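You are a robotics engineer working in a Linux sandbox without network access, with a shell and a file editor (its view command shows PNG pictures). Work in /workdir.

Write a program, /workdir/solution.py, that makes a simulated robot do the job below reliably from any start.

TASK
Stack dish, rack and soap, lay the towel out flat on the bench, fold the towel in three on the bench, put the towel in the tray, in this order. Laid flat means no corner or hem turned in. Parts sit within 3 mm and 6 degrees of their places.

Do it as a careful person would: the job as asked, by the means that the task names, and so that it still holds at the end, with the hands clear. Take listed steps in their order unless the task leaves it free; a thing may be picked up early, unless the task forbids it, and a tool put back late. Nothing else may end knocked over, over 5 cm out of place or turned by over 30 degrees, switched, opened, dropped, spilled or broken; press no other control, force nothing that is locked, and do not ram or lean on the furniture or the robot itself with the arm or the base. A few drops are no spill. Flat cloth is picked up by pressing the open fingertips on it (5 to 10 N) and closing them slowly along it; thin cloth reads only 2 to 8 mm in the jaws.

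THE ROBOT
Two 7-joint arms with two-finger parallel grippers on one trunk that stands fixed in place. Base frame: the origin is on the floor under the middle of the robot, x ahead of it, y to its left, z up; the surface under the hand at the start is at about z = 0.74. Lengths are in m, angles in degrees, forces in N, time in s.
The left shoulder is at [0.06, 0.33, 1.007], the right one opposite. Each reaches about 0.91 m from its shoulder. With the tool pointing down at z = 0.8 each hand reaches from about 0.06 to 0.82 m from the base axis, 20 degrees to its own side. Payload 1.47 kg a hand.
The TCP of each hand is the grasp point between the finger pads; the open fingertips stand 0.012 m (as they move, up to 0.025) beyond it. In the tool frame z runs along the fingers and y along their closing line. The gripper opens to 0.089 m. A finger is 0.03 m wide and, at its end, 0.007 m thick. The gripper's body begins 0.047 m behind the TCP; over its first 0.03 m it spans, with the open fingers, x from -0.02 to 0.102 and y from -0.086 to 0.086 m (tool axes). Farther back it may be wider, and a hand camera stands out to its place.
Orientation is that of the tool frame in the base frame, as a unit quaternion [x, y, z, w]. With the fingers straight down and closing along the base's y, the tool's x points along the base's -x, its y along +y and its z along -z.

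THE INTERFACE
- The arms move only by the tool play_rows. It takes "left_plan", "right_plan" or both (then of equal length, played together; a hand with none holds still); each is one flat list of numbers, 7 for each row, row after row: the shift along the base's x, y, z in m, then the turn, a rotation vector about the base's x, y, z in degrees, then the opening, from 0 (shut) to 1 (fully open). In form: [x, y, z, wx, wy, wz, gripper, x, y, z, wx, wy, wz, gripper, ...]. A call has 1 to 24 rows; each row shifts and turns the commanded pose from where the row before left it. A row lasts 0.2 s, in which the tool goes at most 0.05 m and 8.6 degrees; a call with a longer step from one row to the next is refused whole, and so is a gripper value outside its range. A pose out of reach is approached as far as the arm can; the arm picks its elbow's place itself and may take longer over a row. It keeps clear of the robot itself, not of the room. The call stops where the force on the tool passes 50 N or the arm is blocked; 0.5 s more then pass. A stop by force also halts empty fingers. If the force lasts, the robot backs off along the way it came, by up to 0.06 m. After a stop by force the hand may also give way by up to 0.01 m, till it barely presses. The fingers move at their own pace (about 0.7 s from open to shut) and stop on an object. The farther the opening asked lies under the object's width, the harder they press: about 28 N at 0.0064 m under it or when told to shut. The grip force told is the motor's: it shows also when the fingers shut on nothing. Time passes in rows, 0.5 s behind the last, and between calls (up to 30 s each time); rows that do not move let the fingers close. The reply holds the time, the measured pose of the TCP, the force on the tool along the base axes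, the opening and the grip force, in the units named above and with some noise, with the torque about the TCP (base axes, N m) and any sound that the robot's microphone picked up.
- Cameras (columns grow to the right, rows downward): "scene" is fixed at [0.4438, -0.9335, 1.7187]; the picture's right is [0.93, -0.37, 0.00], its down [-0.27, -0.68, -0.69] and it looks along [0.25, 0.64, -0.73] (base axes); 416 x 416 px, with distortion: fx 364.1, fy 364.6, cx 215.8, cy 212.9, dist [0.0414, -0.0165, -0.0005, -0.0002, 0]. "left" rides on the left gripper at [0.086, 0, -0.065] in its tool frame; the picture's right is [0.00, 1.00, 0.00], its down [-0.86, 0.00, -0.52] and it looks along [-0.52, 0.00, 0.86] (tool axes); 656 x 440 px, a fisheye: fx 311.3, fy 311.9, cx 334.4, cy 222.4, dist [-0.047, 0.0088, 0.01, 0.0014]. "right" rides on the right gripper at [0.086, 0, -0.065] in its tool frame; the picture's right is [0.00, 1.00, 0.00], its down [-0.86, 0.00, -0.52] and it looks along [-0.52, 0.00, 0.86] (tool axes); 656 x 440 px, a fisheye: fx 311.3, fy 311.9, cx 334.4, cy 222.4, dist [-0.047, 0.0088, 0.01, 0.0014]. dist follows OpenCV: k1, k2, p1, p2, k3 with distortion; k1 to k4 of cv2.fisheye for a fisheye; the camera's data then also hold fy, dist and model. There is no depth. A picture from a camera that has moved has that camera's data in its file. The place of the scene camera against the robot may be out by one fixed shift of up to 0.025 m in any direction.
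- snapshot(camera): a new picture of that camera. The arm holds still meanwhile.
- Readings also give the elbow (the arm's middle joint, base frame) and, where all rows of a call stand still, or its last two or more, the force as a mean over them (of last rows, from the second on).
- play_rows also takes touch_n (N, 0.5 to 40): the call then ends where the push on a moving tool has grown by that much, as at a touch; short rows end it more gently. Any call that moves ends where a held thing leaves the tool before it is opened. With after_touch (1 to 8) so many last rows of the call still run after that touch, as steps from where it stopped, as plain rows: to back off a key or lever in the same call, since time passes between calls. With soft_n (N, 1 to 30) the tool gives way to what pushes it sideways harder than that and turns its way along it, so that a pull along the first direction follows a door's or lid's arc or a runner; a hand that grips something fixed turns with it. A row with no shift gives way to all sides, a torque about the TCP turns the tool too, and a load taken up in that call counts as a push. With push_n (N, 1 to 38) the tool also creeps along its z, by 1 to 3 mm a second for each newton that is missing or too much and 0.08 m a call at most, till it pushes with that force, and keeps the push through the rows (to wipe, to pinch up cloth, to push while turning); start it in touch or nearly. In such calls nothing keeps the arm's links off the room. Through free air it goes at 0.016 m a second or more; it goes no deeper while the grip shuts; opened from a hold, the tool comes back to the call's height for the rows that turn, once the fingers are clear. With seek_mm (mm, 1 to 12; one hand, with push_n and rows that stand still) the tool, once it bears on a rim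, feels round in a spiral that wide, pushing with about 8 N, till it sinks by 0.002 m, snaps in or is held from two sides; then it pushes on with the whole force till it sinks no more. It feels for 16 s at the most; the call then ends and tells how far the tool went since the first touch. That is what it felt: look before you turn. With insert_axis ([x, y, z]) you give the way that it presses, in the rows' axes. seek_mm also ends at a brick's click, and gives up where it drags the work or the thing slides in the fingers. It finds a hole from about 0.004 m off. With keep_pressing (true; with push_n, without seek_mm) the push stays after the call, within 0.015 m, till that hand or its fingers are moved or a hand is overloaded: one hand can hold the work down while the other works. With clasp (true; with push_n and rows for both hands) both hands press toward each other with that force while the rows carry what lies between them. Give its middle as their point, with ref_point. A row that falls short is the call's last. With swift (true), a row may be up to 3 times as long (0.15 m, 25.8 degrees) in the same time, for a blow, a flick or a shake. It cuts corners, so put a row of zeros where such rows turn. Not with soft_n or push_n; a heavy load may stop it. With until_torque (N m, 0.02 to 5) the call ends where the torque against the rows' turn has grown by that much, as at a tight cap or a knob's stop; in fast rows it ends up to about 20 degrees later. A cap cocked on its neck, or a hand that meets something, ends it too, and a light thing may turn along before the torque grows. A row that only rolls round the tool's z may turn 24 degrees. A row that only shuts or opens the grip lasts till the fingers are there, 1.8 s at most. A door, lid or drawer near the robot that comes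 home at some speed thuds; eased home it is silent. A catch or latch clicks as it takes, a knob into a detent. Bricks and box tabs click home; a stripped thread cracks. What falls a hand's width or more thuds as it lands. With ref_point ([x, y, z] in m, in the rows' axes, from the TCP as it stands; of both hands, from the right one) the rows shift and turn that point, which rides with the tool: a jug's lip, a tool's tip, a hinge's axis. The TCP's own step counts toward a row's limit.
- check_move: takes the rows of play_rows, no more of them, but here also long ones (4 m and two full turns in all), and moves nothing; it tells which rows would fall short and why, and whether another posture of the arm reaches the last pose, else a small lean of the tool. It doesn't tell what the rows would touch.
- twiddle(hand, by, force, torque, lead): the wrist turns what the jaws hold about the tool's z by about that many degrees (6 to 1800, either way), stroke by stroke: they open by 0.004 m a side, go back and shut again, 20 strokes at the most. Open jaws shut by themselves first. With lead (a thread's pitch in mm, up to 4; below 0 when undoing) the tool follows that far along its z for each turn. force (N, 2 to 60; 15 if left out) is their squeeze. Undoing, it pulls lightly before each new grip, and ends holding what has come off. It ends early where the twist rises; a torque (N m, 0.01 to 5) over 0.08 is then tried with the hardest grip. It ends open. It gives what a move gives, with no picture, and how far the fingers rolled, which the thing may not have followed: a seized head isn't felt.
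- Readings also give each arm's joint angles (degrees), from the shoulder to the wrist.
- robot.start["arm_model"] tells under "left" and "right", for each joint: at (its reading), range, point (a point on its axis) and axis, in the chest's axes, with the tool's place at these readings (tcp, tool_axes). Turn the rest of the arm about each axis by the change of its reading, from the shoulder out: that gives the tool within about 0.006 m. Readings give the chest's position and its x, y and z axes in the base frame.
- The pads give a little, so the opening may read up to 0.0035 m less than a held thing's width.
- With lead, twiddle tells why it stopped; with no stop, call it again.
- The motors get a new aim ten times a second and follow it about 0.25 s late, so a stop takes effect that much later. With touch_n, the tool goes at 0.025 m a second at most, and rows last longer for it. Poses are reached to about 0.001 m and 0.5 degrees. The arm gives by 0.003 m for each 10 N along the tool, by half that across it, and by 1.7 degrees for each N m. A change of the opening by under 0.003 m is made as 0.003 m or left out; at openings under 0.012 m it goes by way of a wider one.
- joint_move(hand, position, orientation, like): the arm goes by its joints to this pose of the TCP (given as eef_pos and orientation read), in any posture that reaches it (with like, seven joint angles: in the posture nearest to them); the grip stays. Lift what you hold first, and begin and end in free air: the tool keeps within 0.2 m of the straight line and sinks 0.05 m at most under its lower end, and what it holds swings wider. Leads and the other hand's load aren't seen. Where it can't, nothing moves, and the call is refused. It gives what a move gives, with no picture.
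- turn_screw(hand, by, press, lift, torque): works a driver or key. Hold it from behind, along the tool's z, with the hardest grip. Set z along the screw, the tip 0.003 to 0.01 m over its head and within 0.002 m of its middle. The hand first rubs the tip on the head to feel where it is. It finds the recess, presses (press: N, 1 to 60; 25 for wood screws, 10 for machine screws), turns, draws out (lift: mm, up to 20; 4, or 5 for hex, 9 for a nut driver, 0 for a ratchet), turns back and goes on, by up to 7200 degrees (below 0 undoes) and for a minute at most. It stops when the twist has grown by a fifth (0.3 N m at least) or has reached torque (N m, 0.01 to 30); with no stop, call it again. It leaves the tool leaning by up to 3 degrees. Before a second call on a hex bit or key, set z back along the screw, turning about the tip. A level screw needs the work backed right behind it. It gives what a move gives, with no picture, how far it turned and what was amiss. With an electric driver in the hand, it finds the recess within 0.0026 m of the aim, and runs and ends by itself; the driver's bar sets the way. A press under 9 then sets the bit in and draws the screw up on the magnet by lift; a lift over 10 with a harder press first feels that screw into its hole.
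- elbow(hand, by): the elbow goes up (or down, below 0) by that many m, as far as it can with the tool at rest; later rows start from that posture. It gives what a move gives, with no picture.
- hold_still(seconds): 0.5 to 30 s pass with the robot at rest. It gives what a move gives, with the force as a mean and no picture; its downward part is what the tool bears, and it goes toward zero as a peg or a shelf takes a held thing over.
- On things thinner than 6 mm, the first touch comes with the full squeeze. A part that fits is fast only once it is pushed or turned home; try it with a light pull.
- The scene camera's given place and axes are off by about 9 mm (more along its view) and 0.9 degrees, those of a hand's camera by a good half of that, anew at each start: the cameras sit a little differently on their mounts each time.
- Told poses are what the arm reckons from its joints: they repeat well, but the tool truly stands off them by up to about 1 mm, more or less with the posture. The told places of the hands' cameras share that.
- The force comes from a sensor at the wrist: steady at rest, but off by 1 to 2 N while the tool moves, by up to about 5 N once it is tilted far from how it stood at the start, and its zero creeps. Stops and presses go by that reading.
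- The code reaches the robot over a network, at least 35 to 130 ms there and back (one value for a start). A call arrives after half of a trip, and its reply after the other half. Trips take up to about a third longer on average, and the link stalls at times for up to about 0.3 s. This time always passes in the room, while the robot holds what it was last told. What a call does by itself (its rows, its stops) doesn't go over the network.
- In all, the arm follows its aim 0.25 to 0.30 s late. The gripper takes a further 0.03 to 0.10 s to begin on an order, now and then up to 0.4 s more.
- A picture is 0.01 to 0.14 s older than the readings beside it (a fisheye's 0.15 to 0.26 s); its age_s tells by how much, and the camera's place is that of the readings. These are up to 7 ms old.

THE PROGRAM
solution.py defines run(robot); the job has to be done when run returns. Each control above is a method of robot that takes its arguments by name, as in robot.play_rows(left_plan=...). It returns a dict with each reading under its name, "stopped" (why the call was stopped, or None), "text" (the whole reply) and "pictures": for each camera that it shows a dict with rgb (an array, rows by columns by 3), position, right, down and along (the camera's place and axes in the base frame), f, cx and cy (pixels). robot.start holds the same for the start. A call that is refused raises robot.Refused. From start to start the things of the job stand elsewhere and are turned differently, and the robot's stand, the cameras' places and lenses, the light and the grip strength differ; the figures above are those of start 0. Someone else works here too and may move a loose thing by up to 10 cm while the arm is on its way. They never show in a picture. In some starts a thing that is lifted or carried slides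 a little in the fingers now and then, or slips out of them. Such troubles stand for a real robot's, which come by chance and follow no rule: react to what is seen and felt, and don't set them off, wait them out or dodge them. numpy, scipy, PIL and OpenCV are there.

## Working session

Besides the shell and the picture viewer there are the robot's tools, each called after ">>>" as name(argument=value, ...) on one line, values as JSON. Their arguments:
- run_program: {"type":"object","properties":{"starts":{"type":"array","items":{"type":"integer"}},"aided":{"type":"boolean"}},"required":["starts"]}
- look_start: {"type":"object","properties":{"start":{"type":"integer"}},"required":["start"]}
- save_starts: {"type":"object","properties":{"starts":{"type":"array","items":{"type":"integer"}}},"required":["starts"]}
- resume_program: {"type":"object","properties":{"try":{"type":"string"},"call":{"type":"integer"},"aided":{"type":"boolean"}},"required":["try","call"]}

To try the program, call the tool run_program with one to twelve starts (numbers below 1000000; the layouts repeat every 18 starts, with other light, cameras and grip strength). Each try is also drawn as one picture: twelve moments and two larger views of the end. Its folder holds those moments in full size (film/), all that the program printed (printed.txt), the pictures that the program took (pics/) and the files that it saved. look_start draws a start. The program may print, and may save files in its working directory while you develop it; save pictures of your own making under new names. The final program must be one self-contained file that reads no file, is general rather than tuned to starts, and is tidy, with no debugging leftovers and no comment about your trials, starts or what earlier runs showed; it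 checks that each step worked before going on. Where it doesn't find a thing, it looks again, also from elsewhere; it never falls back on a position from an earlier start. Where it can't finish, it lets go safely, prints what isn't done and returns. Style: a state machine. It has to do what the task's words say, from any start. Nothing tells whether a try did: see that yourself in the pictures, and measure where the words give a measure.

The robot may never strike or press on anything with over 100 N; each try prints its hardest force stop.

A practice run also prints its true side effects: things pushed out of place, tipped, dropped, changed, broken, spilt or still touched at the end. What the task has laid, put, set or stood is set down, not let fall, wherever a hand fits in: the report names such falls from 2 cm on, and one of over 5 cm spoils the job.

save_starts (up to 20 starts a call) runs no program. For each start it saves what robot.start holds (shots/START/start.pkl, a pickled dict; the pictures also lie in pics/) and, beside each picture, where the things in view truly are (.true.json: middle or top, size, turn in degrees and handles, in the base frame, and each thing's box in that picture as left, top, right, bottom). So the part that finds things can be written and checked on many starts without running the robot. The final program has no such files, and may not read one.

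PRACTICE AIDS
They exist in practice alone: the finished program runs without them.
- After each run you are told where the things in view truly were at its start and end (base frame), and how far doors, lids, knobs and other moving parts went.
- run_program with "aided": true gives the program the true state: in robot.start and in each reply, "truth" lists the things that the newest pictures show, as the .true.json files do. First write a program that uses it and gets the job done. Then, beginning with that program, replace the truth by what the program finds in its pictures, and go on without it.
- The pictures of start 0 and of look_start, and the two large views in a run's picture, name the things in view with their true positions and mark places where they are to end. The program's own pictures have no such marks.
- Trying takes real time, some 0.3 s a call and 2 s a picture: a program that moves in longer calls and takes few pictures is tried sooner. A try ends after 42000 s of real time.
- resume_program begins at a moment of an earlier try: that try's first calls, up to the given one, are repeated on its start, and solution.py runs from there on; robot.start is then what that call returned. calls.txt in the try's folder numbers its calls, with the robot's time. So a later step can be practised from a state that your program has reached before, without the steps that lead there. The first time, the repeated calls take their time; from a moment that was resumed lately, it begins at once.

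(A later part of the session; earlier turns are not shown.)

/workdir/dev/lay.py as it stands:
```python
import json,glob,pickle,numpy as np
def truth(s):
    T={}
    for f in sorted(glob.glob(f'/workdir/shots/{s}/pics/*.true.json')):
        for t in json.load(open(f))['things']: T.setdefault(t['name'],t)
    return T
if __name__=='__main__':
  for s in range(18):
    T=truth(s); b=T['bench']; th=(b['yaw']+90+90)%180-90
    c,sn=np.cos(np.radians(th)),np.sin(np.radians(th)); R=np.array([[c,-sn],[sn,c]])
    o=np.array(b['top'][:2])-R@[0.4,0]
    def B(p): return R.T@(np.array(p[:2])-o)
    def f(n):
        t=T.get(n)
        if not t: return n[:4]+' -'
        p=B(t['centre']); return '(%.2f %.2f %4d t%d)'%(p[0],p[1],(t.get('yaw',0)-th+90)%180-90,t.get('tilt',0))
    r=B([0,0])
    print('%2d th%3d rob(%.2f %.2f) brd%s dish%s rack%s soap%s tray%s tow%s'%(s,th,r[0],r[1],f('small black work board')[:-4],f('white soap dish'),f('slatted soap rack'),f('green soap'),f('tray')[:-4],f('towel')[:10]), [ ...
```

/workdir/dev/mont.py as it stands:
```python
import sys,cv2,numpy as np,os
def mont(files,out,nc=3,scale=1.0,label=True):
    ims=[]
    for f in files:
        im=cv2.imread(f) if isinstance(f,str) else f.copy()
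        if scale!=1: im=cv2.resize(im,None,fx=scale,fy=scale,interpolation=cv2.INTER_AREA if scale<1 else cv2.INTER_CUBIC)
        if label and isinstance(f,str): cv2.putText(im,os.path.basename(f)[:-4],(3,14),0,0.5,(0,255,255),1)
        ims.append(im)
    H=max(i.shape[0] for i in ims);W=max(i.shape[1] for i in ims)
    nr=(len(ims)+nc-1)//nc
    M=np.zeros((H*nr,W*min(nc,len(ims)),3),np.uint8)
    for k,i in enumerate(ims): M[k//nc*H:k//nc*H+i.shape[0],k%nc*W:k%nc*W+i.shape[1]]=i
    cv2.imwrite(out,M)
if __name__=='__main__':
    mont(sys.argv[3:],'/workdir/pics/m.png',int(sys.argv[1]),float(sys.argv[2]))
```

>>> run_program(starts=[0,1,2,4,5,6,7,9,12,16], aided=true)

```text
start 0: the program ran to its end; ended at 132 s after 52 calls; force stops 0; side effects: none; picture: runs/021_start0/film.png
truly, at the start (base frame, m): white soap dish middle [0.648, 0.344, 0.762], turned 146.0 degrees; slatted soap rack middle [0.499, 0.274, 0.762], turned -81.0 degrees; green soap middle [0.407, 0.263, 0.765], turned -87.0 degrees; towel middle [0.526, 0.056, 0.764], its own corners [[0.499, -0.046, 0.743], [0.585, 0.03, 0.743], [0.617, 0.137, 0.743], [0.449, 0.002, 0.772]], 21% lying open; bench top [0.699, -0.065, 0.74], turned -94.0 degrees; tray inside top [0.519, -0.361, 0.745], turned -104.0 degrees; small black work board middle [0.511, 0.275, 0.746], turned -83.0 degrees; tray middle [0.519, -0.361, 0.754], turned -104.0 degrees
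truly, at the end (base frame, m): white soap dish middle [0.648, 0.344, 0.762], turned 146.0 degrees; slatted soap rack middle [0.499, 0.274, 0.762], turned -81.0 degrees; green soap middle [0.407, 0.263, 0.765], turned -87.0 degrees; towel middle [0.496, -0.016, 0.753], its own corners [[0.599, -0.071, 0.766], [0.493, -0.139, 0.747], [0.545, 0.195, 0.746], [0.408, 0.077, 0.75]], 40% lying open; bench top [0.699, -0.065, 0.74], turned -94.0 degrees; tray inside top [0.519, -0.361, 0.745], turned -104.0 degrees; small black work board middle [0.511, 0.275, 0.746], turned -83.0 degrees; tray middle [0.519, -0.361, 0.754], turned -104.0 degrees
trouble no corner trails clearly

start 1: the program ran to its end; ended at 124 s after 52 calls; force stops 0; side effects: none; picture: runs/021_start1/film.png
truly, at the start (base frame, m): white soap dish middle [0.473, 0.37, 0.763], turned -91.0 degrees; slatted soap rack middle [0.371, 0.372, 0.762], turned -89.0 degrees; green soap middle [0.273, 0.317, 0.765], turned -173.0 degrees; towel middle [0.47, 0.044, 0.764], its own corners [[0.491, -0.057, 0.743], [0.532, 0.046, 0.743], [0.497, 0.182, 0.743], [0.455, -0.027, 0.8]], 22% lying open; bench top [0.637, 0.022, 0.74], turned -87.0 degrees; tray inside top [0.487, -0.32, 0.745], turned -95.0 degrees; small black work board middle [0.383, 0.371, 0.746], turned -91.0 degrees; tray middle [0.487, -0.32, 0.754], turned -95.0 degrees
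truly, at the end (base frame, m): white soap dish middle [0.473, 0.37, 0.763], turned -91.0 degrees; slatted soap rack middle [0.371, 0.372, 0.762], turned -89.0 degrees; green soap middle [0.273, 0.317, 0.765], turned -173.0 degrees; towel middle [0.412, 0.019, 0.759], its own corners [[0.504, -0.089, 0.743], [0.452, -0.065, 0.743], [0.557, 0.113, 0.759], [0.453, 0.088, 0.743]], 30% lying open; bench top [0.637, 0.022, 0.74], turned -87.0 degrees; tray inside top [0.487, -0.32, 0.745], turned -95.0 degrees; tray middle [0.487, -0.32, 0.754], turned -95.0 degrees; small black work board middle [0.383, 0.371, 0.746], turned -91.0 degrees
trouble no corner trails clearly

start 2: the program ran to its end; ended at 122 s after 52 calls; force stops 0; side effects: none; picture: runs/021_start2/film.png
truly, at the start (base frame, m): white soap dish middle [0.583, 0.5, 0.762], turned -2.0 degrees; slatted soap rack middle [0.602, 0.347, 0.756], turned 103.0 degrees; green soap middle [0.411, 0.318, 0.765], turned 172.0 degrees; towel middle [0.575, 0.139, 0.767], its own corners [[0.577, 0.049, 0.743], [0.642, 0.133, 0.743], [0.635, 0.26, 0.743], [0.564, 0.068, 0.788]], 20% lying open; bench top [0.749, 0.095, 0.74], turned -78.0 degrees; tray inside top [0.637, -0.241, 0.745], turned -76.0 degrees; small black work board middle [0.462, 0.394, 0.746], turned -78.0 degrees; tray middle [0.637, -0.241, 0.754], turned -76.0 degrees
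truly, at the end (base frame, m): white soap dish middle [0.583, 0.5, 0.762], turned -2.0 degrees; slatted soap rack middle [0.602, 0.347, 0.756], turned 103.0 degrees; green soap middle [0.411, 0.318, 0.765], turned 172.0 degrees; towel middle [0.508, 0.051, 0.76], its own corners [[0.633, -0.051, 0.748], [0.463, 0.021, 0.743], [0.62, 0.191, 0.743], [0.52, 0.09, 0.742]], 31% lying open; bench top [0.749, 0.095, 0.74], turned -78.0 degrees; tray inside top [0.637, -0.241, 0.745], turned -76.0 degrees; tray middle [0.637, -0.241, 0.754], turned -76.0 degrees; small black work board middle [0.462, 0.394, 0.746], turned -78.0 degrees
trouble no corner trails clearly

start 4: the program ran to its end; ended at 138 s after 60 calls; force stops 0; side effects: none; picture: runs/021_start4/film.png
truly, at the start (base frame, m): white soap dish middle [0.567, 0.298, 0.763], turned -174.0 degrees; slatted soap rack middle [0.556, 0.164, 0.756], turned -94.0 degrees; green soap middle [0.344, 0.207, 0.765], turned -88.0 degrees; towel middle [0.455, -0.039, 0.764], its own corners [[0.434, -0.144, 0.743], [0.516, -0.063, 0.743], [0.536, 0.065, 0.743], [0.388, -0.096, 0.771]], 21% lying open; bench top [0.668, -0.126, 0.74], turned -92.0 degrees; tray inside top [0.481, -0.457, 0.745], turned -79.0 degrees; small black work board middle [0.448, 0.218, 0.746], turned -84.0 degrees
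truly, at the end (base frame, m): white soap dish middle [0.567, 0.298, 0.763], turned -174.0 degrees; slatted soap rack middle [0.556, 0.164, 0.756], turned -94.0 degrees; green soap middle [0.344, 0.207, 0.765], turned -88.0 degrees; towel middle [0.491, -0.107, 0.758], its own corners [[0.504, -0.194, 0.757], [0.55, -0.155, 0.743], [0.524, 0.039, 0.743], [0.415, -0.023, 0.743]], 31% lying open; bench top [0.668, -0.126, 0.74], turned -92.0 degrees; tray inside top [0.481, -0.457, 0.745], turned -79.0 degrees; small black work board middle [0.448, 0.218, 0.746], turned -84.0 degrees; tray middle [0.481, -0.457, 0.754], turned -79.0 degrees
trouble no corner trails clearly

start 5: the program ran to its end; ended at 120 s after 55 calls; force stops 0; side effects: none; picture: runs/021_start5/film.png
truly, at the start (base frame, m): white soap dish middle [0.534, 0.354, 0.762], turned 53.0 degrees; slatted soap rack middle [0.386, 0.231, 0.756], turned -101.0 degrees; green soap middle [0.309, 0.297, 0.765], turned -101.0 degrees; towel middle [0.371, -0.081, 0.759], its own corners [[0.384, -0.185, 0.743], [0.444, -0.097, 0.743], [0.434, 0.01, 0.746], [0.219, -0.088, 0.743]], 32% lying open; bench top [0.615, -0.083, 0.74], turned -91.0 degrees; tray inside top [0.415, -0.415, 0.745], turned -87.0 degrees; small black work board middle [0.413, 0.285, 0.746], turned -97.0 degrees; tray middle [0.415, -0.415, 0.754], turned -87.0 degrees
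truly, at the end (base frame, m): white soap dish middle [0.534, 0.354, 0.762], turned 53.0 degrees; slatted soap rack middle [0.386, 0.231, 0.756], turned -101.0 degrees; green soap middle [0.309, 0.297, 0.765], turned -101.0 degrees; towel middle [0.409, -0.05, 0.756], its own corners [[0.543, -0.051, 0.754], [0.465, -0.15, 0.743], [0.53, 0.089, 0.75], [0.455, -0.02, 0.744]], 32% lying open; bench top [0.615, -0.083, 0.74], turned -91.0 degrees; tray inside top [0.415, -0.415, 0.745], turned -87.0 degrees; small black work board middle [0.413, 0.285, 0.746], turned -97.0 degrees; tray middle [0.415, -0.415, 0.754], turned -87.0 degrees
trouble no corner trails clearly

start 6: the program ran to its end; ended at 130 s after 58 calls; force stops 0; side effects: none; picture: runs/021_start6/film.png
truly, at the start (base frame, m): white soap dish middle [0.531, 0.143, 0.763], turned -22.0 degrees; slatted soap rack middle [0.422, 0.283, 0.756], turned -79.0 degrees; green soap middle [0.318, 0.286, 0.765], turned 127.0 degrees; towel middle [0.51, -0.123, 0.765], its own corners [[0.484, -0.221, 0.743], [0.57, -0.147, 0.743], [0.599, -0.031, 0.743], [0.438, -0.18, 0.777]], 21% lying open; bench top [0.65, -0.137, 0.74], turned -91.0 degrees; tray inside top [0.452, -0.421, 0.745], turned -95.0 degrees; small black work board middle [0.419, 0.217, 0.746], turned -93.0 degrees; tray middle [0.452, -0.421, 0.754], turned -95.0 degrees
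truly, at the end (base frame, m): white soap dish middle [0.531, 0.143, 0.763], turned -22.0 degrees; slatted soap rack middle [0.422, 0.283, 0.756], turned -79.0 degrees; green soap middle [0.318, 0.286, 0.765], turned 127.0 degrees; towel middle [0.451, -0.088, 0.756], its own corners [[0.534, -0.201, 0.743], [0.416, -0.173, 0.748], [0.567, 0.074, 0.747], [0.449, -0.056, 0.743]], 33% lying open; bench top [0.65, -0.137, 0.74], turned -91.0 degrees; tray inside top [0.452, -0.421, 0.745], turned -95.0 degrees; small black work board middle [0.419, 0.217, 0.746], turned -93.0 degrees; tray middle [0.452, -0.421, 0.754], turned -95.0 degrees
trouble no corner trails clearly

start 7: the program ran to its end; ended at 112 s after 51 calls; force stops 0; side effects: none; picture: runs/021_start7/film.png
truly, at the start (base frame, m): white soap dish middle [0.575, 0.317, 0.763], turned 42.0 degrees; slatted soap rack middle [0.359, 0.312, 0.756], turned 63.0 degrees; green soap middle [0.36, 0.203, 0.765], turned -12.0 degrees; towel middle [0.511, -0.093, 0.765], its own corners [[0.526, -0.189, 0.743], [0.572, -0.091, 0.743], [0.552, 0.028, 0.743], [0.51, -0.167, 0.802]], 21% lying open; bench top [0.657, -0.114, 0.74], turned -93.0 degrees; tray inside top [0.482, -0.408, 0.745], turned -89.0 degrees; small black work board middle [0.46, 0.246, 0.746], turned -83.0 degrees; tray middle [0.482, -0.408, 0.754], turned -89.0 degrees
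truly, at the end (base frame, m): white soap dish middle [0.575, 0.317, 0.763], turned 42.0 degrees; slatted soap rack middle [0.359, 0.312, 0.756], turned 63.0 degrees; green soap middle [0.36, 0.203, 0.765], turned -12.0 degrees; towel middle [0.505, -0.054, 0.764], its own corners [[0.505, -0.184, 0.749], [0.505, -0.133, 0.742], [0.543, 0.125, 0.744], [0.431, -0.007, 0.746]], 24% lying open; bench top [0.657, -0.114, 0.74], turned -93.0 degrees; tray inside top [0.482, -0.408, 0.745], turned -89.0 degrees; small black work board middle [0.46, 0.246, 0.746], turned -83.0 degrees; tray middle [0.482, -0.408, 0.754], turned -89.0 degrees
trouble the left arm has no room for a move

start 9: the program ran to its end; ended at 191 s after 85 calls; force stops 0; side effects: none; picture: runs/021_start9/film.png
truly, at the start (base frame, m): white soap dish middle [0.559, 0.327, 0.763], turned 97.0 degrees; slatted soap rack middle [0.438, 0.323, 0.756], turned 87.0 degrees; green soap middle [0.396, 0.213, 0.765], turned 157.0 degrees; towel middle [0.546, -0.005, 0.766], its own corners [[0.549, -0.098, 0.743], [0.607, -0.011, 0.743], [0.591, 0.107, 0.743], [0.545, -0.061, 0.799]], 19% lying open; bench top [0.686, -0.065, 0.74], turned -86.0 degrees; tray inside top [0.53, -0.371, 0.745], turned -103.0 degrees; small black work board middle [0.444, 0.281, 0.746], turned -86.0 degrees; tray middle [0.53, -0.371, 0.754], turned -103.0 degrees
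truly, at the end (base frame, m): white soap dish middle [0.559, 0.327, 0.763], turned 97.0 degrees; slatted soap rack middle [0.438, 0.323, 0.756], turned 87.0 degrees; green soap middle [0.396, 0.213, 0.765], turned 157.0 degrees; towel middle [0.515, 0.022, 0.765], its own corners [[0.532, -0.069, 0.775], [0.558, -0.007, 0.795], [0.604, -0.018, 0.743], [0.64, 0.047, 0.743]], 21% lying open; bench top [0.686, -0.065, 0.74], turned -86.0 degrees; tray inside top [0.53, -0.371, 0.745], turned -103.0 degrees; small black work board middle [0.444, 0.281, 0.746], turned -86.0 degrees; tray middle [0.53, -0.371, 0.754], turned -103.0 degrees
trouble the towel has slipped out

start 12: the program ran to its end; ended at 117 s after 52 calls; force stops 0; side effects: none; picture: runs/021_start12/film.png
truly, at the start (base frame, m): white soap dish middle [0.602, 0.281, 0.762], turned 72.0 degrees; slatted soap rack middle [0.443, 0.323, 0.762], turned -78.0 degrees; green soap middle [0.348, 0.292, 0.765], turned -103.0 degrees; towel middle [0.433, -0.014, 0.766], its own corners [[0.418, -0.109, 0.743], [0.492, -0.032, 0.744], [0.506, 0.105, 0.743], [0.411, -0.082, 0.798]], 20% lying open; bench top [0.638, -0.116, 0.74], turned -96.0 degrees; tray inside top [0.452, -0.358, 0.745], turned -103.0 degrees; small black work board middle [0.451, 0.275, 0.746], turned -99.0 degrees; tray middle [0.452, -0.358, 0.754], turned -103.0 degrees
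truly, at the end (base frame, m): white soap dish middle [0.602, 0.281, 0.762], turned 72.0 degrees; slatted soap rack middle [0.443, 0.323, 0.762], turned -78.0 degrees; green soap middle [0.348, 0.292, 0.765], turned -103.0 degrees; towel middle [0.436, -0.04, 0.758], its own corners [[0.485, -0.134, 0.761], [0.517, -0.131, 0.746], [0.544, 0.108, 0.752], [0.481, -0.021, 0.744]], 27% lying open; bench top [0.638, -0.116, 0.74], turned -96.0 degrees; tray inside top [0.452, -0.358, 0.745], turned -103.0 degrees; small black work board middle [0.451, 0.275, 0.746], turned -99.0 degrees; tray middle [0.452, -0.358, 0.754], turned -103.0 degrees
trouble no corner trails clearly

start 16: the program ran to its end; ended at 119 s after 53 calls; force stops 0; side effects: none; picture: runs/021_start16/film.png
truly, at the start (base frame, m): white soap dish middle [0.553, 0.39, 0.763], turned -33.0 degrees; slatted soap rack middle [0.451, 0.29, 0.762], turned 99.0 degrees; green soap middle [0.353, 0.304, 0.765], turned -44.0 degrees; towel middle [0.457, 0.017, 0.765], its own corners [[0.46, -0.077, 0.743], [0.519, 0.008, 0.743], [0.506, 0.13, 0.743], [0.421, -0.049, 0.786]], 20% lying open; bench top [0.667, -0.029, 0.74], turned -91.0 degrees; tray inside top [0.475, -0.307, 0.745], turned -99.0 degrees; small black work board middle [0.455, 0.308, 0.746], turned -74.0 degrees; tray middle [0.475, -0.307, 0.754], turned -99.0 degrees
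truly, at the end (base frame, m): white soap dish middle [0.553, 0.39, 0.763], turned -33.0 degrees; slatted soap rack middle [0.451, 0.29, 0.762], turned 99.0 degrees; green soap middle [0.353, 0.304, 0.765], turned -44.0 degrees; towel middle [0.45, -0.014, 0.759], its own corners [[0.5, -0.097, 0.749], [0.532, -0.072, 0.749], [0.558, 0.133, 0.758], [0.475, 0.022, 0.746]], 25% lying open; bench top [0.667, -0.029, 0.74], turned -91.0 degrees; tray inside top [0.475, -0.307, 0.745], turned -99.0 degrees; small black work board middle [0.455, 0.308, 0.746], turned -74.0 degrees; tray middle [0.475, -0.307, 0.754], turned -99.0 degrees
trouble no corner trails clearly
```

```bash
cd /workdir; ls; wc -l src/* dev/f1.py dev/x_common.py dev/h.py; cat src/a_motion.py
```

```text
dev
pics
runs
shots
solution.py
src
start0
  435 src/a_motion.py
  158 src/b_vision.py
  233 src/c_parts.py
   45 src/d_eyes.py
  326 src/e_stack.py
  133 src/f_cloth.py
  243 src/g_open.py
  146 src/h_fold.py
   44 dev/f1.py
   59 dev/x_common.py
   40 dev/h.py
 1862 total
import itertools

import cv2
import numpy as np
from scipy import ndimage, optimize
from scipy.spatial.transform import Rotation

HANDS = ("left", "right")
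OTHER = {"left": "right", "right": "left"}
SIDE = {"left": 1.0, "right": -1.0}
FULL_OPENING = 0.0888
SHUT_TIP = 0.025
CAMERA_IN_TOOL = np.array([0.086, 0.0, -0.065])
BENCH_Z = 0.74
SAFE_GAP = 0.025


class Trouble(Exception):
    """A step did not work out."""


# ---------------------------------------------------------------- geometry

def unit(v):
    v = np.asarray(v, float)
    return v / np.maximum(np.linalg.norm(v, axis=-1, keepdims=True), 1e-12)


def length(v):
    return np.linalg.norm(v, axis=-1)


def heading(deg):
    return np.array([np.cos(np.radians(deg)), np.sin(np.radians(deg))])


def bearing(v):
    return float(np.degrees(np.arctan2(v[1], v[0])))


def wrap(deg, period=360.0):
    return (deg + period / 2) % period - period / 2


def across(v):
    return np.array([-v[1], v[0]])


def at(xy, z):
    xy = np.asarray(xy, float)[..., :2]
    return np.concatenate([xy, np.broadcast_to(np.asarray(z, float)[..., None], xy.shape[:-1] + (1,))], axis=-1)


def turn_z(deg):
    return Rotation.from_euler("z", deg, degrees=True).as_matrix()


def tip_reach(opening):
    """How far the fingertips stand beyond the TCP."""
    return np.sqrt(0.055 ** 2 - (opening / 2 - 0.009) ** 2) - 0.030


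class Patch:
    """A rectangle seen from above: its middle, the bearing of its first axis, and its two sizes."""

    def __init__(self, middle, angle, size):
        self.middle = np.array(middle[:2], float)
        self.angle = float(angle)
        self.size = np.array(size, float)
        self.axes = np.array([heading(angle), heading(angle + 90)])

    def local(self, p):
        return (np.asarray(p)[..., :2] - self.middle) @ self.axes.T

    def place(self, uv):
        return self.middle + np.asarray(uv, float) @ self.axes

    def corners(self):
        return self.place(np.array([[-1, -1], [1, -1], [1, 1], [-1, 1]]) * self.size / 2)

    def outline(self, count=8):
        c = self.corners()
        return np.concatenate([np.linspace(a, b, count, endpoint=False) for a, b in zip(c, np.roll(c, -1, 0))])

    def gap(self, p):
        """The distance of points from the rectangle; below 0 inside it."""
        d = np.abs(self.local(p)) - self.size / 2
        return length(np.maximum(d, 0.0)) + np.minimum(d.max(-1), 0.0)

    def gap_to(self, other):
        return min(self.gap(other.outline()).min(), other.gap(self.outline()).min(), self.gap(other.middle))


class Pose:
    """A TCP pose: place, yaw of the tool's x (not wrapped), and the fingers' lean from straight down.

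    The lean is a level vector that points where the fingers do and is as long as the angle in degrees.
    """

    def __init__(self, p, yaw=0.0, lean=(0.0, 0.0)):
        self.p = np.array(p, float)
        self.yaw = float(yaw)
        self.lean = np.array(lean, float)
        tilt = Rotation.from_rotvec([self.lean[1], -self.lean[0], 0.0], degrees=True).as_matrix()
        self.axes = tilt @ turn_z(self.yaw) @ np.diag([1.0, -1.0, -1.0])

    @staticmethod
    def from_axes(p, axes, near_yaw):
        z = axes[:, 2]
        lean = unit(z[:2]) * np.degrees(np.arctan2(np.hypot(z[0], z[1]), -z[2]))
        upright = Rotation.from_rotvec([-lean[1], lean[0], 0.0], degrees=True).as_matrix() @ axes
        return Pose(p, near_yaw + wrap(bearing(upright[:, 0]) - near_yaw), lean)

    def moved_to(self, p):
        return Pose(p, self.yaw, self.lean)

    def raised(self, dz):
        return self.moved_to(self.p + [0.0, 0.0, dz])

    def backed(self, distance):
        return self.moved_to(self.p - distance * self.axes[:, 2])

    def tips(self):
        return self.p + SHUT_TIP * self.axes[:, 2]

    def toward(self, other, s):
        return Pose(self.p + s * (other.p - self.p), self.yaw + s * (other.yaw - self.yaw),
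                    self.lean + s * (other.lean - self.lean))


def in_step(paths, step=0.04, turn=8.0, gentle=False):
    """Cuts each hand's path into the same number of short pieces; `gentle` starts and ends slowly."""
    longest = max(len(path) for path in paths.values())
    paths = {h: path + path[-1:] * (max(longest, 2) - len(path)) for h, path in paths.items()}
    legs = np.max([[max(length(b.p - a.p) / step, (abs(b.yaw - a.yaw) + length(b.lean - a.lean)) / turn, 1e-6)
                    for a, b in zip(path, path[1:])] for path in paths.values()], axis=0)
    marks = np.r_[0.0, np.cumsum(legs)]
    pace = np.ones(int(np.ceil(marks[-1])))
    if gentle:
        pace = np.r_[0.25, 0.5, 0.75, pace[3:], 0.75, 0.5, 0.25]
    times = np.r_[0.0, np.cumsum(pace)] * marks[-1] / pace.sum()
    leg = np.minimum(np.searchsorted(marks, times, side="right") - 1, len(legs) - 1)
    return {h: [path[k].toward(path[k + 1], (t - marks[k]) / legs[k]) for k, t in zip(leg, times)]
            for h, path in paths.items()}


# ---------------------------------------------------------------- arms

class Arm:
    """The kinematics and the bulk of one arm. Joint angles may come in stacks."""

    EASY = np.array([0.0, 0.0, 0.0, 90.0, 0.0, 90.0, 0.0])
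    SPAN, TOOL_LENGTH = 0.632, 0.247
    RADII = np.array([0.06, 0.06, 0.055, 0.05, 0.035, 0.045, 0.055, 0.055, 0.05, 0.04, 0.04, 0.03, 0.02])
    HEADROOM = np.array([0.1] * 7 + [0.05, 0.0] + [-0.1] * 4)

    def __init__(self, model, chest, chest_axes, side):
        axes = np.array(chest_axes, float).T
        self.side = side
        self.zero = np.array(model["at"], float)
        self.limits = np.array(model["range"], float)
        self.points = np.array(model["point"]) @ axes.T + chest
        self.spins = unit(np.array(model["axis"]) @ axes.T)
        self.skews = np.cross(np.eye(3), self.spins[:, None])
        self.tcp = axes @ np.array(model["tcp"]) + chest
        self.tool = axes @ np.array(model["tool_axes"]).T
        self.shoulder = self.points[0]

    def forward(self, q):
        """The TCP, the tool's axes, and a point and the direction of each joint's axis."""
        angle = np.radians(q - self.zero)[..., None, None]
        turns = np.eye(3) + np.sin(angle) * self.skews + (1 - np.cos(angle)) * (self.skews @ self.skews)
        rot, shift, points, spins = np.broadcast_to(np.eye(3), q.shape[:-1] + (3, 3)), 0.0, [], []
        for k in range(7):
            points.append(rot @ self.points[k] + shift)
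            spins.append(rot @ self.spins[k])
            rot = rot @ turns[..., k, :, :]
            shift = points[-1] - rot @ self.points[k]
        return rot @ self.tcp + shift, rot @ self.tool, np.stack(points, -2), np.stack(spins, -2)

    def balls(self, q):
        """The middles of the balls (RADII) that cover the arm from the upper arm to the fingertips."""
        tcp, tool, points, spins = self.forward(q)
        elbow, wrist, flange = (points[..., k, :] for k in (3, 5, 6))
        out, bow = self.side * spins[..., 3, :], self.side * spins[..., 5, :]
        x, y, z = (tool[..., k] for k in range(3))
        forearm = -self.side * spins[..., 4, :]
        return np.stack([(self.shoulder + points[..., 2, :]) / 2, points[..., 2, :], elbow + 0.07 * out,
                         wrist - 0.24 * forearm, wrist - 0.11 * forearm + 0.085 * bow, wrist + 0.075 * bow,
                         wrist, flange - 0.09 * z, flange + 0.02 * z, tcp - 0.07 * z + 0.045 * y,
                         tcp - 0.07 * z - 0.045 * y, tcp - 0.075 * z + 0.08 * x, tcp], -2)

    def linearise(self, q, pose):
        """The least joint step that leads to the pose, and the step's Jacobian and its inverse."""
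        tcp, tool, points, spins = self.forward(q)
        twist = Rotation.from_matrix(pose.axes @ np.swapaxes(tool, -1, -2)).as_rotvec()
        error = np.concatenate([pose.p - tcp, 0.3 * twist], -1)
        columns = np.concatenate([np.cross(spins, tcp[..., None, :] - points), 0.3 * spins], -1)
        jacobian = np.swapaxes(columns, -1, -2)
        inverse = columns @ np.linalg.inv(jacobian @ columns + 2e-5 * np.eye(6))
        return np.degrees(inverse @ error[..., None])[..., 0], jacobian, inverse

    def track(self, q, poses):
        """The joint angles that the arm passes when it follows the poses with the least joint motion."""
        passed = []
        for pose in poses:
            for _ in range(2):
                q = q + np.clip(self.linearise(q, pose)[0], -20.0, 20.0)
            passed.append(q)
        return np.array(passed)

    def easy_posture(self, pose):
        """Joint angles that reach the pose with the elbow up."""
        turn = -self.side * self.azimuth(pose.p)
        q = np.array([turn, 10.0, 0.0, 110.0, 0.0, 60.0, self.side * pose.yaw + turn])
        for count in range(30):
            step, jacobian, inverse = self.linearise(q, pose)
            if count < 25:
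                step += 0.7 * (np.eye(7) - inverse @ jacobian) @ ((self.EASY - q) * [0, 0, 1, 0, 0.3, 0, 0])
            q += step * min(1.0, 20.0 / max(np.abs(step).max(), 1e-9))
        return q

    def swivels(self, q, pose, count=14):
        """Postures that hold the pose as the elbow swings either way; q is the middle one."""
        way = np.linalg.svd(self.linearise(q, pose)[1])[2][-1] * [[1.0], [-1.0]]
        found = [np.array([q, q])]
        for _ in range(count):
            found.append(self.track(found[-1] + 14.0 * way, [pose])[0])
            way = unit(found[-1] - found[-2])
        found = np.array(found)
        return np.concatenate([found[:0:-1, 1], found[:, 0]])

    def azimuth(self, p):
        return bearing(np.asarray(p)[:2] - self.shoulder[:2])

    def slack(self, p, z):
        """How much farther the arm could stretch with the TCP at p and the tool's z along z."""
        to_flange = p - self.TOOL_LENGTH * z - self.shoulder
        along = (to_flange * z).sum(-1)
        return self.SPAN - np.hypot(along, length(to_flange - along[..., None] * z) - 0.076)


class Rig:
    """Moves the two arms along poses, clear of the room, and keeps the newest readings."""

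    SHELF_FROM, SHELF_Z = 0.03, 1.37

    def __init__(self, robot):
        self.robot = robot
        self.now = start = robot.start
        self.bench = None
        self.arm = {h: Arm(start["arm_model"][h], np.array(start["chest position"]), start["chest axes"], SIDE[h])
                    for h in HANDS}
        self.grip = {h: 0.0 if start[h + "_finger_force"] > 3 else min(1.0, self.opening(h) / FULL_OPENING)
                     for h in HANDS}

    def opening(self, hand):
        return self.now[hand + "_opening"]

    def wrench(self, hand):
        return np.array([self.now[hand + "_contact_force"], self.now[hand + "_wrist_torque"]], float)

    def joints(self, hand):
        return np.array(self.now[hand + "_joint angles"], float)

    def pose(self, hand):
        p = np.array(self.now[hand + "_eef_pos"], float)
        axes = Rotation.from_quat(self.now[hand + "_orientation"]).as_matrix()
        q = self.joints(hand)
        return Pose.from_axes(p, axes, self.arm[hand].azimuth(p) + SIDE[hand] * q[6])

    def easy_yaw(self, hand, p, yaw, period=180.0, bias=0.0):
        """Of the yaws that do the same job, the one that turns the wrist least."""
        rest = self.arm[hand].azimuth(p) + bias
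        return rest + wrap(yaw - rest, period)

    def shelf_gap(self, points):
        ahead = self.bench.local(points)[..., 0]
        return length(np.maximum(np.stack([self.SHELF_FROM - ahead, self.SHELF_Z - points[..., 2]], -1), 0))

    def spare(self, hand, tips, lean):
        """How much room the arm has left with its shut fingertips at these points, leaning by these vectors."""
        arm, angle = self.arm[hand], np.radians(length(lean))
        z = at(unit(lean) * np.sin(angle)[..., None], -np.cos(angle))
        p = tips - SHUT_TIP * z
        wrist = p - arm.TOOL_LENGTH * z
        cramped = length((wrist - arm.shoulder)[..., :2]) - 0.2
        return np.minimum(np.minimum(arm.slack(p, z), cramped), self.shelf_gap(wrist) - 0.13)

    def reaching(self, hand, xy, height, yaw, way=None, most=65.0):
        """The pose with the shut fingertips this high over xy. It leans as it must: outward, or along `way`."""
        tips, out = at(xy, BENCH_Z + height), heading(self.arm[hand].azimuth(xy))
        if way is not None:
            out = np.asarray(way) * np.sign(np.dot(way, out))
        leans = np.arange(0.0, most + 0.1, 2.5)[:, None] * out
        lean = leans[np.argmax(np.minimum(self.spare(hand, tips, leans), 0.0))]
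        return Pose(tips, yaw, lean).backed(SHUT_TIP)

    def margin(self, hand, q, other=None):
        """The least gap that postures leave to the room, the own base, the joints' limits and the other arm."""
        arm = self.arm[hand]
        balls = arm.balls(q)
        local = self.bench.local(balls)
        walls = (self.bench.size / 2 - np.stack([local[..., 0], np.abs(local[..., 1])], -1)).min(-1)
        floor = balls[..., 2] - BENCH_Z - arm.HEADROOM
        gap = (np.minimum(np.minimum(walls, self.shelf_gap(balls)), floor) - arm.RADII).min(-1)
        column = at(arm.shoulder, 0.0) + np.minimum(balls[..., 4:, :], arm.shoulder + 0.05) * [0, 0, 1]
        gap = np.minimum(gap, (length(balls[..., 4:, :] - column) - arm.RADII[4:]).min(-1) - 0.055)
        gap = np.minimum(gap, 0.004 * np.minimum(q - arm.limits[:, 0], arm.limits[:, 1] - q).min(-1))
        if other is not None:
            theirs = self.arm[OTHER[hand]].balls(other)
            apart = length(balls[..., :, None, :] - theirs[..., None, :, :]) - arm.RADII[:, None] - arm.RADII
            gap = np.minimum(gap, apart.min((-1, -2)) + 0.015)
        return gap

    def best_posture(self, hand, path, other=None):
        """The posture to begin a path in, with the gap that the arm then keeps all the way."""
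        arm = self.arm[hand]
        poses = in_step({hand: path}, 0.05, 12.0)[hand]
        if min(arm.slack(pose.p, pose.axes[:, 2]) for pose in poses) < -0.008:
            return None, -1.0
        choices = arm.swivels(arm.easy_posture(path[0]), path[0])
        gaps = self.margin(hand, arm.track(choices, poses), other).min(0)
        best = np.argmax(np.minimum(gaps, 0.06) - 0.001 * np.abs(np.arange(len(choices)) - len(choices) // 2))
        return choices[best], gaps[best]

    def pick(self, hand, plans, other=None):
        """Of (path, anything) pairs in their order of preference, the first that leaves the arm room."""
        best = (SAFE_GAP, None)
        for plan in plans:
            gap = self.best_posture(hand, plan[0], other)[1]
            if gap >= 0.04:
                return plan
            if gap > best[0]:
                best = (gap, plan)
        if best[1] is None:
            raise Trouble(f"the {hand} arm finds no way")
        return best[1]

    def play(self, rows, **options):
        """Plays rows given per hand, in as many calls as they need; tells why they were stopped."""
        count = len(next(iter(rows.values())))
        for part in np.array_split(np.arange(count), -(-count // 24)):
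            plans = {h + "_plan": [float(v) for v in np.asarray(r)[part].ravel()] for h, r in rows.items()}
            self.now = self.robot.play_rows(**plans, **options)
            for hand, r in rows.items():
                self.grip[hand] = float(r[part[-1]][6])
            if self.now["stopped"]:
                return self.now["stopped"]
        return None

    def follow(self, paths, step=0.04, turn=8.0, grips=None, gentle=False, settle=0, **options):
        """Moves the hands in step through their poses. Without `touch_n`, a stop on the way is trouble."""
        def pieces():
            return in_step({h: [self.pose(h)] + (p if isinstance(p, list) else [p]) for h, p in paths.items()},
                           step, turn, gentle)

        for hand, poses in pieces().items():
            self.make_room(hand, poses)
        rows = {}
        for hand, poses in pieces().items():
            grip = (grips or {}).get(hand, self.grip[hand])
            poses = poses + poses[-1:] * settle
            rows[hand] = [np.r_[b.p - a.p, Rotation.from_matrix(b.axes @ a.axes.T).as_rotvec(degrees=True), grip]
                          for a, b in zip(poses, poses[1:])]
        stopped = self.play(rows, **options)
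        if stopped and "touch_n" not in options:
            raise Trouble("a move was stopped: " + str(stopped))
        if not stopped and any(length(self.pose(h).p - poses[-1].p) > 0.02 for h, poses in pieces().items()):
            raise Trouble("a move fell short")
        return stopped

    def home_in(self, hand, pose, tolerance=0.0005):
        """Closes in on a pose by short moves till the readings agree with it."""
        for _ in range(4):
            now = self.pose(hand)
            if length((now.p - pose.p) * [1, 1, 0.3]) < tolerance and np.abs(now.axes - pose.axes).max() < tolerance / 0.08:
                return
            self.follow({hand: now.toward(pose, 0.6)}, step=0.02, settle=1)

    def make_room(self, hand, poses):
        """Swings the elbow, with the tool at rest, if it would come too near the room on this path."""
        arm, q = self.arm[hand], self.joints(hand)
        enough = min(SAFE_GAP, self.margin(hand, q) - 0.003)
        if self.margin(hand, arm.track(q, poses)).min() >= enough:
            return
        choices = arm.swivels(q, poses[0])
        middle = len(choices) // 2
        here = self.margin(hand, choices)
        gaps = self.margin(hand, arm.track(choices, poses)).min(0)
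        for k in range(len(choices)):
            if here[min(k, middle):max(k, middle) + 1].min() < enough:
                gaps[k] = -1.0
        best = np.argmax(np.minimum(gaps, 0.05) - 0.001 * np.abs(np.arange(len(choices)) - middle))
        if gaps[best] < enough:
            raise Trouble(f"the {hand} arm has no room for a move")
        stride = 1 if poses[0].p[2] < BENCH_Z + 0.1 else 3
        for k in np.linspace(middle, best, 1 - (-abs(best - middle) // stride))[1:]:
            self.move_joints(hand, poses[0], choices[int(round(k))])

    def move_joints(self, hand, pose, q):
        self.now = self.robot.joint_move(
            hand=hand, position=[float(v) for v in pose.p], like=[float(v) for v in q],
            orientation=[float(v) for v in Rotation.from_matrix(pose.axes).as_quat()])
        if self.now["stopped"]:
            raise Trouble("a move was stopped: " + str(self.now["stopped"]))

    def go(self, hand, pose, then=(), grip=None, settle=0):
        """Takes a hand through free air to a pose, into a posture that suits the poses to come."""
        arm, q, start, other = self.arm[hand], self.joints(hand), self.pose(hand), self.joints(OTHER[hand])
        goal, gap = self.best_posture(hand, [pose, *then])
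        if gap < SAFE_GAP:
            raise Trouble(f"the {hand} arm has no room at a pose")
        straight = arm.track(q, in_step({hand: [start, pose]})[hand])
        onward = arm.track(straight[-1], in_step({hand: [pose, *then]})[hand])
        straight_gap = min(self.margin(hand, straight, other).min(), self.margin(hand, onward).min())
        if straight_gap < min(gap, 0.05) - 0.005 or np.abs(straight[-1] - goal).max() > 40:
            swing = np.linspace(q, goal, 25)
            low = arm.forward(swing)[0][:, 2].min() < min(start.p[2], pose.p[2], BENCH_Z + 0.15) - 0.015
            if not low and self.margin(hand, swing, other).min() >= min(SAFE_GAP, self.margin(hand, q, other) - 0.003):
                try:
                    self.move_joints(hand, pose, goal)
                    if grip is None and not settle:
                        return
                    pose = Pose.from_axes(pose.p, pose.axes, self.pose(hand).yaw)
                except self.robot.Refused:
                    pass
        self.follow({hand: pose}, grips=None if grip is None else {hand: grip}, settle=settle)

    def set_grip(self, grips, rows=1, **options):
        return self.play({h: [np.r_[np.zeros(6), self.grip[h] + (g - self.grip[h]) * (k + 1) / rows]
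                              for k in range(rows)] for h, g in grips.items()}, **options)

    def wait(self, seconds):
        self.now = self.robot.hold_still(seconds=seconds)
```

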